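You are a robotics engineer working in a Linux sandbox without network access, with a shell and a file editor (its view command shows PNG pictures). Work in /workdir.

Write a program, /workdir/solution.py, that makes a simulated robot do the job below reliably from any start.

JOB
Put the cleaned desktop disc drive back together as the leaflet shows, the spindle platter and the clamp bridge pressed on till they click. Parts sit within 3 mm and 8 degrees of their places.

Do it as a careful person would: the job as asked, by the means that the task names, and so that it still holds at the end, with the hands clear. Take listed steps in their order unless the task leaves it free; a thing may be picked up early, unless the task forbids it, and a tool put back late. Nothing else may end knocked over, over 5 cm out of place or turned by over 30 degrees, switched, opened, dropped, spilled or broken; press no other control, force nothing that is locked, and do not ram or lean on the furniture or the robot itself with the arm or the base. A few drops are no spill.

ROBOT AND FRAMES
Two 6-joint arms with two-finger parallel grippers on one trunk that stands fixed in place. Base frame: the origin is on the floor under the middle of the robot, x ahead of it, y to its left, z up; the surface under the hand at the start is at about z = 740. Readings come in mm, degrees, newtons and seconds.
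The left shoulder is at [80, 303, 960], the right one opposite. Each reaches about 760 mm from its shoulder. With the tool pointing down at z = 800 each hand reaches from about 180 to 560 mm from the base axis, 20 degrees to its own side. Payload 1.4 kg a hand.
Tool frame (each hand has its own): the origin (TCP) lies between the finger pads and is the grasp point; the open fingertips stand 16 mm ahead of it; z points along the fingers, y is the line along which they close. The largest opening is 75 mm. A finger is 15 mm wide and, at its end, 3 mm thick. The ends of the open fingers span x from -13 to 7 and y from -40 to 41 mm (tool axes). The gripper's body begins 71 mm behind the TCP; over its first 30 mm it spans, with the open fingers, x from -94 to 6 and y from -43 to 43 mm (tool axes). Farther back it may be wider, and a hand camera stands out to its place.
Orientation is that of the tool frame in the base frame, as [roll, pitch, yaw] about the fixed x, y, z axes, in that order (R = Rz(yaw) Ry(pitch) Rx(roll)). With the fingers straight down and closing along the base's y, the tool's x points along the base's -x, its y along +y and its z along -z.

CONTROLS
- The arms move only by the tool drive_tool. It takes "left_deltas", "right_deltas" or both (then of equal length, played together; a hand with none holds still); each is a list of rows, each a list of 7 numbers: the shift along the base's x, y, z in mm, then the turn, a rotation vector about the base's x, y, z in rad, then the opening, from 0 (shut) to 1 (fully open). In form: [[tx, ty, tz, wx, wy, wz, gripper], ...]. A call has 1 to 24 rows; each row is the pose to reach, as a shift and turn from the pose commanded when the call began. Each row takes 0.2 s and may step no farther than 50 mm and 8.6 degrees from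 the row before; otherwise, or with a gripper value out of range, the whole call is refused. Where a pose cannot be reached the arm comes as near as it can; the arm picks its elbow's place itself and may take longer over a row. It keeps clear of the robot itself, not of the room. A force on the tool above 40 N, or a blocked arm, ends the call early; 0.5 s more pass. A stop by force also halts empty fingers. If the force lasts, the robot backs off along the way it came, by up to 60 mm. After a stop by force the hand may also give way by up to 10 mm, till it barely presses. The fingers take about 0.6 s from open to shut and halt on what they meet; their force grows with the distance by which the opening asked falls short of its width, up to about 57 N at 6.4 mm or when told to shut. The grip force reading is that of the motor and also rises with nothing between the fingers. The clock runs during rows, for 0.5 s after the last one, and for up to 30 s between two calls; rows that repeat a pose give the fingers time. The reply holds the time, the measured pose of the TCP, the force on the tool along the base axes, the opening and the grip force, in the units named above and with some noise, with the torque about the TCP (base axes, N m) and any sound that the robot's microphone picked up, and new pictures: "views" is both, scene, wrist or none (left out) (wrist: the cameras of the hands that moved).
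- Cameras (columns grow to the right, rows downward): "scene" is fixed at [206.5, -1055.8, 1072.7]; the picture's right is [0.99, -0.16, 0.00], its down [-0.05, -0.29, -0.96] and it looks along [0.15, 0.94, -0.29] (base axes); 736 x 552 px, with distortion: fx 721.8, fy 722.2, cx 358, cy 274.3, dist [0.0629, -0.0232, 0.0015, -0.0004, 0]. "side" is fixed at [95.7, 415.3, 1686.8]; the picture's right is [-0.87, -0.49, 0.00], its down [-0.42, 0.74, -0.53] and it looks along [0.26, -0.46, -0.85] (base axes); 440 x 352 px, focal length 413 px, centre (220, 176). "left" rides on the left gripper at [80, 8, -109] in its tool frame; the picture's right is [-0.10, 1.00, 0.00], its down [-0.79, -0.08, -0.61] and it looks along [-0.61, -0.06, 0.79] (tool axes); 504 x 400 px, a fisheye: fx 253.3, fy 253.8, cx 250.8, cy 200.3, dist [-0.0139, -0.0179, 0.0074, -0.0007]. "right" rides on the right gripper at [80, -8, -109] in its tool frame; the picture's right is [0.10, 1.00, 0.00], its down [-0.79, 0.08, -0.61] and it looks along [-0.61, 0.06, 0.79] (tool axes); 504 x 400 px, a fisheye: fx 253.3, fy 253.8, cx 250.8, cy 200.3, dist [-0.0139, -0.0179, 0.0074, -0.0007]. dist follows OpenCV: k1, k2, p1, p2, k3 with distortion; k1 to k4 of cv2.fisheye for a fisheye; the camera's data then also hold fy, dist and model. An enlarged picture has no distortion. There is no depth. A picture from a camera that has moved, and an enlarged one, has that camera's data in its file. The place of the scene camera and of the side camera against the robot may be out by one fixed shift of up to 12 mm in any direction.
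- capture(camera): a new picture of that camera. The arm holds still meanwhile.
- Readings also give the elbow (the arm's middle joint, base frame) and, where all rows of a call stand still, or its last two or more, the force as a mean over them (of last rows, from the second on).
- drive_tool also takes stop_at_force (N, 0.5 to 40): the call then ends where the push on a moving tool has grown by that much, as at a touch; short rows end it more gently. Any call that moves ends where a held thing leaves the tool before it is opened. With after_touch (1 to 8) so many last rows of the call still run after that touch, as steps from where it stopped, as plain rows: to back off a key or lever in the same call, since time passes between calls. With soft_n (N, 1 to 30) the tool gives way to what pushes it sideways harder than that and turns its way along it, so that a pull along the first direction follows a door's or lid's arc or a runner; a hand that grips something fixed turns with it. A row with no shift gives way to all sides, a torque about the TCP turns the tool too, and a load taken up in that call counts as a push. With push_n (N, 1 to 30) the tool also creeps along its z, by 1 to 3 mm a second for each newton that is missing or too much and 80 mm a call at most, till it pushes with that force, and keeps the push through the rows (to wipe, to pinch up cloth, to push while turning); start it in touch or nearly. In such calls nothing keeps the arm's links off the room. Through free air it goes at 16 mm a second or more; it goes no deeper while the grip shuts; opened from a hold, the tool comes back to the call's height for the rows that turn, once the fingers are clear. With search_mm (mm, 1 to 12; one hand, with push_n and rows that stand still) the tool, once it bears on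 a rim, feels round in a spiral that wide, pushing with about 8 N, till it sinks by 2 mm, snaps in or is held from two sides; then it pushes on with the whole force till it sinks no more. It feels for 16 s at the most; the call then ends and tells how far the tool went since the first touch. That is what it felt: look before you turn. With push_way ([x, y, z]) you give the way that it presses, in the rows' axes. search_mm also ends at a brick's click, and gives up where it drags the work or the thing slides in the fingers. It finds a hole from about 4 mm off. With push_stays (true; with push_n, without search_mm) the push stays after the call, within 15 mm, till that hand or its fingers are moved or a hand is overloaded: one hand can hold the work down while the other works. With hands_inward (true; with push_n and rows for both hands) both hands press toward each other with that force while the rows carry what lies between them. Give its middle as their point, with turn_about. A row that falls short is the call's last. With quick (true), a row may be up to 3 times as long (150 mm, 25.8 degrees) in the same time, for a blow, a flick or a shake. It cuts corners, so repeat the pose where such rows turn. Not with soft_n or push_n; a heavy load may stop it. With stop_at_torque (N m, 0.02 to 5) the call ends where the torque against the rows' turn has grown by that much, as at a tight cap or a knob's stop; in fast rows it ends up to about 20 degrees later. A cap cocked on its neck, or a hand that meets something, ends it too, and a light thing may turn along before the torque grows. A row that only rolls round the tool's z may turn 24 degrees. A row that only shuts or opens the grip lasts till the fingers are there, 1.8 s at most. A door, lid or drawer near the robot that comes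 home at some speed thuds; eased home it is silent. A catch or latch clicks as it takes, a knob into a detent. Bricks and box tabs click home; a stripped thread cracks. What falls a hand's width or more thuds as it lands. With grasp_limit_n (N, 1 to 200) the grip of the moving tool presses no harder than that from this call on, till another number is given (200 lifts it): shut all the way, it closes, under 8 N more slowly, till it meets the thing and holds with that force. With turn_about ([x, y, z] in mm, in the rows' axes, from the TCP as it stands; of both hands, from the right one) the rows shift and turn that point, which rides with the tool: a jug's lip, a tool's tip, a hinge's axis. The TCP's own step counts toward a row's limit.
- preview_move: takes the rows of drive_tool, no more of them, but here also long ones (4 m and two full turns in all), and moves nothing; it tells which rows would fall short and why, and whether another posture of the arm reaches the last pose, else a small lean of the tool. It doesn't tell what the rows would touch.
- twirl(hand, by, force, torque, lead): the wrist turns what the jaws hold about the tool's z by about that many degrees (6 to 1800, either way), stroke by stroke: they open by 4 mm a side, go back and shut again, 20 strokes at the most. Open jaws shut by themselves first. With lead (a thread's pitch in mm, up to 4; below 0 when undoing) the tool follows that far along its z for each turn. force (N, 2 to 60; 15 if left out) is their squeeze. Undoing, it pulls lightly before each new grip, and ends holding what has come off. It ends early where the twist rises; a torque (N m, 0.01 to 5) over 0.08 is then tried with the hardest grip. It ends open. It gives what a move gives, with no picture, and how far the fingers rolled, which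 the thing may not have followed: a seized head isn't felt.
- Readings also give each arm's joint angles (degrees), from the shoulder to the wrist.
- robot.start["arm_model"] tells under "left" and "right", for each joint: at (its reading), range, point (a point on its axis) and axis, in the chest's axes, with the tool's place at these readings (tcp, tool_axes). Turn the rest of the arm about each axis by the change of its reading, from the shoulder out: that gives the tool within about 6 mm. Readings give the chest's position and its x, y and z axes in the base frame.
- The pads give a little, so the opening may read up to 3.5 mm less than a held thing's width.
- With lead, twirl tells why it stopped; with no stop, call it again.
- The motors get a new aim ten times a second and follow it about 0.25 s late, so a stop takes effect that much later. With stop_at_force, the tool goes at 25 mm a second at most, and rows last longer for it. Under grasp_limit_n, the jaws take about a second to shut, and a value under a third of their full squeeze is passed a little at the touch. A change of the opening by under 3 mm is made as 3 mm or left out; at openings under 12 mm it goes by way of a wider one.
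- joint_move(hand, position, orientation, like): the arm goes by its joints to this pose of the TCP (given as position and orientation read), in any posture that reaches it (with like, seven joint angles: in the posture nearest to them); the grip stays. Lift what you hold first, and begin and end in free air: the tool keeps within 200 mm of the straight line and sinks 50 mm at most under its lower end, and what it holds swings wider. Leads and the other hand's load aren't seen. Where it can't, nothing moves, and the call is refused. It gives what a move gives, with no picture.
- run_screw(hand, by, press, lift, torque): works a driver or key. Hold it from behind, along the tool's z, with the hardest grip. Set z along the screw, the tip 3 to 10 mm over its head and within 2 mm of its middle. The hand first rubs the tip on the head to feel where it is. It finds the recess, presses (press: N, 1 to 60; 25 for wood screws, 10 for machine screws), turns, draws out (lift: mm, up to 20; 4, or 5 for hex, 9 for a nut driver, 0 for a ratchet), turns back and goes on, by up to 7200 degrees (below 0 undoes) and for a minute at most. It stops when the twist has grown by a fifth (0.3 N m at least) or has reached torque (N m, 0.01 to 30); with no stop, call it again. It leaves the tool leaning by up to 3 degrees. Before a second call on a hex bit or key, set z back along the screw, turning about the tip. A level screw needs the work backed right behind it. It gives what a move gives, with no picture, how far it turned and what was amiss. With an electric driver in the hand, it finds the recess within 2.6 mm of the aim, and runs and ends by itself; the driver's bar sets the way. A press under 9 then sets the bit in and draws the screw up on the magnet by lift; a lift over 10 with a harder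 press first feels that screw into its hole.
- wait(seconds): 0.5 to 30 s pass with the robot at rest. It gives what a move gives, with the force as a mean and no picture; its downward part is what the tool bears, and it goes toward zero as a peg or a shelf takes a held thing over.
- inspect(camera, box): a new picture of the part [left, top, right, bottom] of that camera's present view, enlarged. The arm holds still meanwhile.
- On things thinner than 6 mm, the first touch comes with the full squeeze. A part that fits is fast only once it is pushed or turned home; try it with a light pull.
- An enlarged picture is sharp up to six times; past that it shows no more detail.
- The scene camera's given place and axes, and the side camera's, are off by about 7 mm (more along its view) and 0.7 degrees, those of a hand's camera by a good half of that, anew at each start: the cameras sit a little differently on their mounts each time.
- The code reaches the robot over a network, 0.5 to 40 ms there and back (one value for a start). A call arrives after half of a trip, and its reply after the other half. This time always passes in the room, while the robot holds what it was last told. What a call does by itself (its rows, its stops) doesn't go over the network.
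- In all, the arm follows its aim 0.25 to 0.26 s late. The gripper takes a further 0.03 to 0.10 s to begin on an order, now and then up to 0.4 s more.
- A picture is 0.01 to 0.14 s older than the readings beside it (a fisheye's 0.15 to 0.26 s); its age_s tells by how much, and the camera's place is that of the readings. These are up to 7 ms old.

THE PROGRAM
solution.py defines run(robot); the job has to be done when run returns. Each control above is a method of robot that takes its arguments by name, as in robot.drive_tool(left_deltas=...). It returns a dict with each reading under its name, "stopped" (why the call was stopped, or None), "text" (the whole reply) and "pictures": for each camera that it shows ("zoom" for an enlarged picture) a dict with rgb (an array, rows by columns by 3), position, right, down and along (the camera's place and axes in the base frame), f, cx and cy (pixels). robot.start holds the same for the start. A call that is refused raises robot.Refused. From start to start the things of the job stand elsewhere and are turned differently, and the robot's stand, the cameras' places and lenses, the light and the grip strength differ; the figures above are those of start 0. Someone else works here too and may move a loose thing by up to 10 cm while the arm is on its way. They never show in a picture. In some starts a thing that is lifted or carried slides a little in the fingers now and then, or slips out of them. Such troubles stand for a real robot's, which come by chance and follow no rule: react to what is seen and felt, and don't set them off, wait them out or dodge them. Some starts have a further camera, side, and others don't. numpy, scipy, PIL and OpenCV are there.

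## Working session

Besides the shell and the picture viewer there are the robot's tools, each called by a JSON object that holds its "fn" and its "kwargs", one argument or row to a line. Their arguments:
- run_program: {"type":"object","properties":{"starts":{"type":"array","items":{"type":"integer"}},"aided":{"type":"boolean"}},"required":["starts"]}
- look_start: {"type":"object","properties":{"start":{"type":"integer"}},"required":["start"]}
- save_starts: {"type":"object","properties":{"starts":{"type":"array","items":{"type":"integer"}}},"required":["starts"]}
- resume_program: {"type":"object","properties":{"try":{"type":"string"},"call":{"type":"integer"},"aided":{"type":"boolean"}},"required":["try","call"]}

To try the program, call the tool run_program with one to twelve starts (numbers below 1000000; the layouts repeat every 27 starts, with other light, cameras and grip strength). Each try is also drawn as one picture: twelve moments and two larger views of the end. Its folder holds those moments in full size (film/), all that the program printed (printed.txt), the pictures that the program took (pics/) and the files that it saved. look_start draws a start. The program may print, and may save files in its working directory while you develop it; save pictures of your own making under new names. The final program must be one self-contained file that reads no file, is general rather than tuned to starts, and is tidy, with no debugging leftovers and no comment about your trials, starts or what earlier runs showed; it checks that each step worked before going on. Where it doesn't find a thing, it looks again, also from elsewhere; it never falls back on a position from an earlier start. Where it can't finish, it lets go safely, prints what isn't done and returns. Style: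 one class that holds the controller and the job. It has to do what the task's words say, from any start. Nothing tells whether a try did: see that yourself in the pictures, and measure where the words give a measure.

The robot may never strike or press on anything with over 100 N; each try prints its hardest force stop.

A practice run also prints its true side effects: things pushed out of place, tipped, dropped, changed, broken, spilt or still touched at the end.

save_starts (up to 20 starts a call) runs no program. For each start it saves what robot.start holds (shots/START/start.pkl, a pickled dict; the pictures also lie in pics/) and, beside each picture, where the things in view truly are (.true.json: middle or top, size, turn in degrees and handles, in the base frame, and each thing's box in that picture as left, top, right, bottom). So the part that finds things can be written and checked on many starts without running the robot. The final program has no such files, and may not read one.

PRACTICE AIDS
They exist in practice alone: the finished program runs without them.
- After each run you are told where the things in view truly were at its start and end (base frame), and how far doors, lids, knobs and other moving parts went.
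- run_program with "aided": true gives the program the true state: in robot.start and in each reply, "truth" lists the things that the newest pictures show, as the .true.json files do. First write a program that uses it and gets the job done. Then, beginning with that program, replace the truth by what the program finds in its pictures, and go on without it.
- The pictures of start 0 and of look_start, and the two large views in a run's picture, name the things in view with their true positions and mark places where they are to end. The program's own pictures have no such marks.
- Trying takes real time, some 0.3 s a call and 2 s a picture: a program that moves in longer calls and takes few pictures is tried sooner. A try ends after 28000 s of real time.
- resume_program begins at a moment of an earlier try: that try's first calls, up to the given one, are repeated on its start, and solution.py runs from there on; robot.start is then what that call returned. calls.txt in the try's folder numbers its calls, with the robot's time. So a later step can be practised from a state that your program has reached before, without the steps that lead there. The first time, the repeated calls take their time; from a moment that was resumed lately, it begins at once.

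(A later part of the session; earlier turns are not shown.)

{"fn": "run_program", "kwargs": {
  "starts": [109,113,118,7,13],
  "aided": true
}}

```text
start 109: the program ran to its end; ended at 282 s after 308 calls; force stops 0; side effects: none; picture: runs/048_start109/film.png
truly, at the start (base frame, mm): drive chassis middle [585.0, -37.0, 762.0], turned 173.0 degrees; controller board middle [475.0, -360.0, 753.0], turned -107.0 degrees; rubber damper middle [465.0, -58.0, 744.0], turned 169.0 degrees; rubber damper middle [450.0, -288.0, 744.0], turned -173.0 degrees; rubber damper middle [495.0, -465.0, 745.0], turned 114.0 degrees; rubber damper middle [611.0, -176.0, 744.0], turned -84.0 degrees; motor deck middle [514.0, -496.0, 754.0], turned 107.0 degrees; laser pickup middle [425.0, -188.0, 745.0], turned 105.0 degrees; large gear middle [392.0, -4.0, 747.0], turned -38.0 degrees; small gear middle [387.0, -481.0, 747.0], turned -54.0 degrees; medium gear middle [348.0, -207.0, 747.0], turned 116.0 degrees; disc loader middle [552.0, 180.0, 756.0], turned -89.0 degrees; clamp disc middle [429.0, 163.0, 746.0], turned 166.0 degrees; spindle platter middle [744.0, -285.0, 745.0], turned 61.0 degrees; clamp bridge middle [451.0, 320.0, 753.0], turned -18.0 degrees; antistatic pad middle [451.0, 320.0, 744.0], turned -108.0 degrees
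truly, at the end (base frame, mm): drive chassis middle [585.0, -37.0, 762.0], turned 173.0 degrees; controller board middle [475.0, -360.0, 753.0], turned -107.0 degrees; rubber damper middle [429.0, -241.0, 744.0], turned 135.0 degrees; rubber damper middle [340.0, -2.0, 744.0], turned 68.0 degrees; rubber damper middle [495.0, -465.0, 745.0], turned 114.0 degrees; rubber damper middle [611.0, -176.0, 744.0], turned -84.0 degrees; motor deck middle [514.0, -496.0, 754.0], turned 107.0 degrees; laser pickup middle [425.0, -188.0, 745.0], turned 105.0 degrees; large gear middle [392.0, -4.0, 747.0], turned -38.0 degrees; small gear middle [387.0, -481.0, 747.0], turned -54.0 degrees; medium gear middle [348.0, -207.0, 747.0], turned 116.0 degrees; disc loader middle [552.0, 180.0, 756.0], turned -89.0 degrees; clamp disc middle [429.0, 163.0, 746.0], turned 166.0 degrees; spindle platter middle [744.0, -285.0, 745.0], turned 61.0 degrees; clamp bridge middle [451.0, 320.0, 753.0], turned -18.0 degrees; antistatic pad middle [451.0, 320.0, 744.0], turned -108.0 degrees
lost ['damper'] off ['damper [-42.9 176.3  -0.1] 0']
 toppled: False fallen [ 537.6 -283.9  740. ] 108 f154
 toppled: False fallen [ 572.6 -374.5  740. ] 99 f173
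   f188 the damper was not gripped well
moves 5 real 364 cpu 82

start 113: the program ran to its end; ended at 204 s after 196 calls; force stops 0; side effects: none; picture: runs/048_start113/film.png
truly, at the start (base frame, mm): drive chassis middle [486.0, 135.0, 762.0], turned 94.0 degrees; controller board middle [498.0, -215.0, 753.0], turned -90.0 degrees; rubber damper middle [429.0, -235.0, 744.0], turned 154.0 degrees; rubber damper middle [391.0, 14.0, 744.0], turned -122.0 degrees; rubber damper middle [243.0, 182.0, 744.0], turned -2.0 degrees; rubber damper middle [299.0, 98.0, 744.0], turned 73.0 degrees; motor deck middle [503.0, -107.0, 758.0], turned -24.0 degrees; laser pickup middle [496.0, -348.0, 745.0], turned 13.0 degrees; large gear middle [392.0, -335.0, 747.0], turned -100.0 degrees; small gear middle [247.0, -79.0, 747.0], turned -91.0 degrees; medium gear middle [333.0, -211.0, 747.0], turned 144.0 degrees; disc loader middle [421.0, 304.0, 756.0], turned -96.0 degrees; clamp disc middle [337.0, -10.0, 746.0], turned 15.0 degrees; spindle platter middle [277.0, -25.0, 745.0], turned 143.0 degrees; clamp bridge middle [403.0, 475.0, 753.0], turned -24.0 degrees; antistatic pad middle [425.0, 304.0, 747.0], turned -96.0 degrees
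truly, at the end (base frame, mm): drive chassis middle [514.0, 86.0, 762.0], turned 94.0 degrees; controller board middle [498.0, -215.0, 753.0], turned -90.0 degrees; rubber damper middle [429.0, -235.0, 744.0], turned 154.0 degrees; rubber damper middle [419.0, -155.0, 744.0], turned 119.0 degrees; rubber damper middle [243.0, 182.0, 744.0], turned -2.0 degrees; rubber damper middle [556.0, 348.0, 744.0], turned 124.0 degrees; motor deck middle [503.0, -107.0, 758.0], turned -24.0 degrees; laser pickup middle [496.0, -348.0, 745.0], turned 13.0 degrees; large gear middle [392.0, -335.0, 747.0], turned -100.0 degrees; small gear middle [247.0, -79.0, 747.0], turned -91.0 degrees; medium gear middle [333.0, -211.0, 747.0], turned 144.0 degrees; disc loader middle [421.0, 304.0, 756.0], turned -96.0 degrees; clamp disc middle [337.0, -10.0, 746.0], turned 15.0 degrees; spindle platter middle [277.0, -25.0, 745.0], turned 143.0 degrees; clamp bridge middle [403.0, 475.0, 753.0], turned -24.0 degrees; antistatic pad middle [425.0, 304.0, 747.0], turned -96.0 degrees
truly, parts that move: flat return box lid flap turns from 90 (shut) to 0 (open) degrees: 0 at the start, 0 to 0 on the way, 0 at the end
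lost [] off []
 toppled: False fallen [ 465.9 -480.3  740. ] 73 f87
 toppled: False fallen [372.8  69.8 740. ] 23 f106
moves 3 real 252 cpu 50

start 118: the program crashed; ended at 221 s after 249 calls; force stops 0; side effects: none; picture: runs/048_start118/film.png
truly, at the start (base frame, mm): drive chassis middle [557.0, -45.0, 762.0], turned 1.0 degrees; controller board middle [704.0, -209.0, 753.0], turned -87.0 degrees; rubber damper middle [377.0, -257.0, 744.0], turned -177.0 degrees; rubber damper middle [533.0, -381.0, 744.0], turned 112.0 degrees; rubber damper middle [472.0, -271.0, 744.0], turned -8.0 degrees; rubber damper middle [528.0, -291.0, 744.0], turned -102.0 degrees; motor deck middle [432.0, -353.0, 756.0], turned -76.0 degrees; laser pickup middle [444.0, -329.0, 745.0], turned 144.0 degrees; large gear middle [687.0, 38.0, 747.0], turned -9.0 degrees; small gear middle [488.0, -233.0, 747.0], turned 169.0 degrees; medium gear middle [361.0, -45.0, 747.0], turned 34.0 degrees; disc loader middle [502.0, 185.0, 756.0], turned -83.0 degrees; clamp disc middle [368.0, 162.0, 746.0], turned 71.0 degrees; spindle platter middle [391.0, -183.0, 745.0], turned -135.0 degrees; clamp bridge middle [547.0, 366.0, 753.0], turned 21.0 degrees; antistatic pad middle [547.0, 366.0, 744.0], turned -69.0 degrees
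truly, at the end (base frame, mm): drive chassis middle [557.0, -45.0, 762.0], turned 1.0 degrees; controller board middle [704.0, -209.0, 753.0], turned -87.0 degrees; rubber damper middle [377.0, -258.0, 744.0], turned -174.0 degrees; rubber damper middle [533.0, -381.0, 744.0], turned 112.0 degrees; rubber damper middle [397.0, 23.0, 744.0], turned -119.0 degrees; rubber damper middle [528.0, -291.0, 744.0], turned -102.0 degrees; motor deck middle [432.0, -353.0, 756.0], turned -76.0 degrees; laser pickup middle [444.0, -329.0, 745.0], turned 144.0 degrees; large gear middle [687.0, 38.0, 747.0], turned -9.0 degrees; small gear middle [488.0, -233.0, 747.0], turned 169.0 degrees; medium gear middle [361.0, -45.0, 747.0], turned 34.0 degrees; disc loader middle [502.0, 185.0, 756.0], turned -83.0 degrees; clamp disc middle [368.0, 162.0, 746.0], turned 71.0 degrees; spindle platter middle [391.0, -183.0, 745.0], turned -135.0 degrees; clamp bridge middle [547.0, 366.0, 753.0], turned 21.0 degrees; antistatic pad middle [506.0, 186.0, 747.0], turned -83.0 degrees
truly, parts that move: flat return box lid flap turns from 90 (shut) to 0 (open) degrees: 0 at the start, 0 to 0 on the way, 0 at the end
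lost ['pickup'] off ['pickup LOST']
 toppled: False fallen [439.1 -28.7 740. ] 150 f166
f186 the damper was not gripped well
moves 1 real 316 cpu 78
Traceback (most recent call last):
  File "solution.py", line 2191, in build
    self.topple(thing)
    ~~~~~~~~~~~^^^^^^^
  File "solution.py", line 2181, in topple
    self.call_on(arm); self.pick(arm,thing,take)
                       ~~~~~~~~~^^^^^^^^^^^^^^^^
  File "solution.py", line 2138, in pick
    super().pick(arm,th,g); log('  picked w %.1f F %.1f'%(arm.width,self.reply[arm.hand+'_grasp_force']),fmt(step_between(inverse(g.tool),th.pose)))
    ~~~~~~~~~~~~^^^^^^^^^^
  File "solution.py", line 1718, in pick
    raise Setback(f'the {thing.kind.name} was not gripped well')
<run_path>.Setback: the damper was not gripped well

During handling of the above exception, another exception occurred:

Traceback (most recent call last):
  File "solution.py", line 2203, in run
    try: j.build()
         ~~~~~~~^^
  File "solution.py", line 2199, in build
    except Setback as s: say('f%d'%Debug.count,s); self.recover([])
                                                   ~~~~~~~~~~~~^^^^
  File "solution.py", line 1983, in recover
    if not self.search_nearby(thing):
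           ~~~~~~~~~~~~~~~~~~^^^^^^^
  File "solution.py", line 1458, in search_nearby
    self.scan(lookouts[np.argmin(costs)], [thing.kind])
    ~~~~~~~~~^^^^^^^^^^^^^^^^^^^^^^^^^^^^^^^^^^^^^^^^^^
  File "solution.py", line 1330, in scan
    self.travel(arm, lookout.tool, margin=60)
    ~~~~~~~~~~~^^^^^^^^^^^^^^^^^^^^^^^^^^^^^^
  File "solution.py", line 1293, in travel
    self.go(arm, [*thinned(tools), target])
    ~~~~~~~^^^^^^^^^^^^^^^^^^^^^^^^^^^^^^^^
  File "solution.py", line 1246, in go
    raise Setback(f"the {arm.hand} arm was stopped ({self.reply['stopped'] or 'out of reach'})")
<run_path>.Setback: the left arm was stopped (out of reach)

start 7: the program ran to its end; ended at 186 s after 180 calls; force stops 0; side effects: none; picture: runs/048_start7/film.png
truly, at the start (base frame, mm): drive chassis middle [532.0, -9.0, 762.0], turned 171.0 degrees; controller board middle [414.0, -244.0, 753.0], turned -61.0 degrees; rubber damper middle [293.0, -141.0, 744.0], turned 59.0 degrees; rubber damper middle [435.0, -447.0, 744.0], turned -11.0 degrees; rubber damper middle [271.0, -98.0, 744.0], turned -87.0 degrees; rubber damper middle [640.0, -333.0, 744.0], turned 50.0 degrees; motor deck middle [405.0, -358.0, 748.0], turned -166.0 degrees; laser pickup middle [309.0, -371.0, 745.0], turned 3.0 degrees; large gear middle [400.0, -19.0, 747.0], turned -33.0 degrees; small gear middle [384.0, -75.0, 747.0], turned 21.0 degrees; medium gear middle [315.0, -89.0, 747.0], turned -166.0 degrees; disc loader middle [425.0, 204.0, 756.0], turned -78.0 degrees; clamp disc middle [274.0, 215.0, 746.0], turned 46.0 degrees; spindle platter middle [463.0, -148.0, 745.0], turned -101.0 degrees; clamp bridge middle [603.0, 351.0, 753.0], turned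 -6.0 degrees; antistatic pad middle [429.0, 205.0, 747.0], turned -78.0 degrees
truly, at the end (base frame, mm): drive chassis middle [532.0, -9.0, 762.0], turned 171.0 degrees; controller board middle [414.0, -244.0, 753.0], turned -61.0 degrees; rubber damper middle [448.0, -521.0, 744.0], turned 127.0 degrees; rubber damper middle [394.0, -107.0, 744.0], turned -152.0 degrees; rubber damper middle [271.0, -98.0, 744.0], turned -87.0 degrees; rubber damper middle [640.0, -333.0, 744.0], turned 50.0 degrees; motor deck middle [405.0, -358.0, 748.0], turned -166.0 degrees; laser pickup middle [309.0, -371.0, 745.0], turned 3.0 degrees; large gear middle [400.0, -19.0, 747.0], turned -33.0 degrees; small gear middle [384.0, -75.0, 747.0], turned 21.0 degrees; medium gear middle [315.0, -89.0, 747.0], turned -166.0 degrees; disc loader middle [425.0, 204.0, 756.0], turned -78.0 degrees; clamp disc middle [274.0, 215.0, 746.0], turned 46.0 degrees; spindle platter middle [463.0, -148.0, 745.0], turned -101.0 degrees; clamp bridge middle [603.0, 351.0, 753.0], turned -6.0 degrees; antistatic pad middle [414.0, -244.0, 744.0], turned -61.0 degrees
truly, parts that move: flat return box lid flap turns from 90 (shut) to 0 (open) degrees: 0 at the start, 0 to 0 on the way, 0 at the end
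lost [] off []
 toppled: False fallen [ 465.7 -308.7  740. ] 99 f75
 toppled: False fallen [ 481.3 -483.8  740. ] 65 f89
moves 3 real 232 cpu 47

start 13: the program ran to its end; ended at 213 s after 223 calls; force stops 0; side effects: none; picture: runs/048_start13/film.png
truly, at the start (base frame, mm): drive chassis middle [654.0, -20.0, 762.0], turned -169.0 degrees; controller board middle [622.0, -357.0, 753.0], turned -100.0 degrees; rubber damper middle [569.0, -245.0, 744.0], turned -177.0 degrees; rubber damper middle [527.0, -352.0, 744.0], turned -81.0 degrees; rubber damper middle [487.0, -406.0, 744.0], turned 27.0 degrees; rubber damper middle [510.0, -486.0, 744.0], turned 112.0 degrees; motor deck middle [480.0, -208.0, 748.0], turned 168.0 degrees; laser pickup middle [556.0, -403.0, 745.0], turned 77.0 degrees; large gear middle [467.0, -98.0, 747.0], turned -60.0 degrees; small gear middle [574.0, -203.0, 747.0], turned -32.0 degrees; medium gear middle [605.0, -434.0, 747.0], turned -103.0 degrees; disc loader middle [435.0, 61.0, 746.0], turned 170.0 degrees; clamp disc middle [465.0, 241.0, 746.0], turned 128.0 degrees; spindle platter middle [395.0, -424.0, 745.0], turned 59.0 degrees; clamp bridge middle [513.0, 314.0, 753.0], turned 5.0 degrees; antistatic pad middle [643.0, -235.0, 745.0], turned -90.0 degrees
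truly, at the end (base frame, mm): 
lost [] off []
 toppled: False fallen [ 542.2 -284.4  740. ] 84 f93
 toppled: False fallen [ 520.6 -389.6  740. ] 67 f123
moves 4 real 274 cpu 51
```

```bash
cd /workdir && wc -l src/*.py
```

```text
   215 src/a_geom.py
   183 src/b_parts.py
   206 src/c_fit.py
   184 src/d_arm.py
   120 src/e_space.py
    83 src/e_spot.py
   221 src/f_core.py
    90 src/g_move.py
   189 src/h_find.py
   185 src/i_plan.py
   248 src/j_handle.py
   108 src/k_job.py
  2032 total
```

```bash
cd /workdir && cat src/k_job.py
```

```text
    # ------------------------------------------------------------ the job

    def carry_out(self, move):
        arm, thing = move.arm, move.thing
        self.call_on(arm)
        if arm.load is not thing:
            if move.step and thing.body.radius > 75:
                self.learn_seat(arm, move.step, move.goal @ move.give.tool)
            self.pick(arm, thing, move.take)
        if move.step:
            self.fit_part(arm, thing, move.step, move.goal, move.give)
        elif move.raked:
            self.rake(arm, move.raked, move.goal, move.give)
        else:
            self.set_down(arm, thing, move.goal, move.give)

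    def uncover(self, thing):
        """A transfer of a wide part that may be lying on a thing which is nowhere to be seen, or None."""
        covers = [other for other in self.present() if other.kind.rest and not other.touched]
        if not covers:
            return None
        cover = max(covers, key=lambda other: other.kind.slant)
        thing.pose = cover.pose
        return self.set_aside(cover, self.footprint(cover, WIDE)) or self.make_room(cover)

    def next_move(self, step):
        """The next transfer towards a step, after finding what it needs."""
        spares = [thing for thing in self.things if thing.kind.name == step.kind.name and not thing.step]
        if self.chassis.lost and not self.search(self.chassis):
            return None
        for arm in self.arms:
            if arm.load:
                return self.set_aside(arm.load, False)
        for thing in self.present(*spares):
            if thing.holder and not thing.step:
                return self.set_aside(thing, False)
        if all(thing.lost for thing in spares) and not self.search(spares[0]):
            return self.uncover(spares[0])
        for thing in self.present():
            if thing.kind.soft and not thing.step:
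                far = self.posture_costs(thing.kind, self.where(thing)).min() > FAR_FETCHED
                move = far and self.rake_move(thing)
                if move or thing.kind is not self.kinds[thing.kind.name]:
                    return move or self.righting_move(thing) or self.make_room(thing)
        move = None if self.sited else self.site_move()
        self.sited = move is None
        return move or self.step_move(step)

    def recover(self, lost_before):
        """After a setback, lift the hands clear and look for whatever has just gone missing."""
        for arm in self.arms:
            if self.where(arm)[2, 3] < TABLE_Z + 70:
                self.go(arm, [shifted(self.where(arm), UP * 35)], pace=8, touching=True)
        for thing in self.things:
            if thing.lost and thing not in lost_before:
                self.sited &= thing is not self.chassis
                self.attach(thing, None)
                if not self.search_nearby(thing):
                    self.search(thing)

    def complete(self, step):
        """Work at a step until it is done or nothing more can be tried; tells whether it is done."""
        setbacks, lost_before, move = 0, None, None
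        for _ in range(30):
            try:
                if lost_before is not None:
                    self.recover(lost_before)
                lost_before, move = [thing for thing in self.things if thing.lost], None
                move = self.next_move(step)
                if move is None:
                    self.sited = False
                    self.survey()
                    raise Setback(f'there is no way to go on with the {step.kind.name}')
                self.carry_out(move)
                lost_before = None
            except (Setback, self.robot.Refused) as setback:
                print(f'Setback: {setback}.')
                setbacks += 1 if move else 3
                if move:
                    move.thing.tried[int(move.arm.side < 0)] += [0.7 * (grasp.tilt == move.take.tilt)
                                                                 for grasp in move.thing.kind.grasps]
            if step.part or setbacks > 7:
                break
        return bool(step.part)

    def withdraw(self):
        """Put down whatever is still held, and take the hands away."""
        for arm in self.arms:
            with contextlib.suppress(Setback, self.robot.Refused):
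                move = arm.load and self.set_aside(arm.load, False)
                if move:
                    self.carry_out(move)
            with contextlib.suppress(Setback, self.robot.Refused):
                self.park(arm)

    def build(self):
        self.survey()
        for step in self.steps:
            if not self.complete(step):
                break
        self.withdraw()
        left = [step.kind.name for step in self.steps if not step.part]
        print('Not fitted: ' + ', '.join(left) + '.' if left else 'The drive is assembled.')


def run(robot):
    DriveAssembly(robot).build()
```

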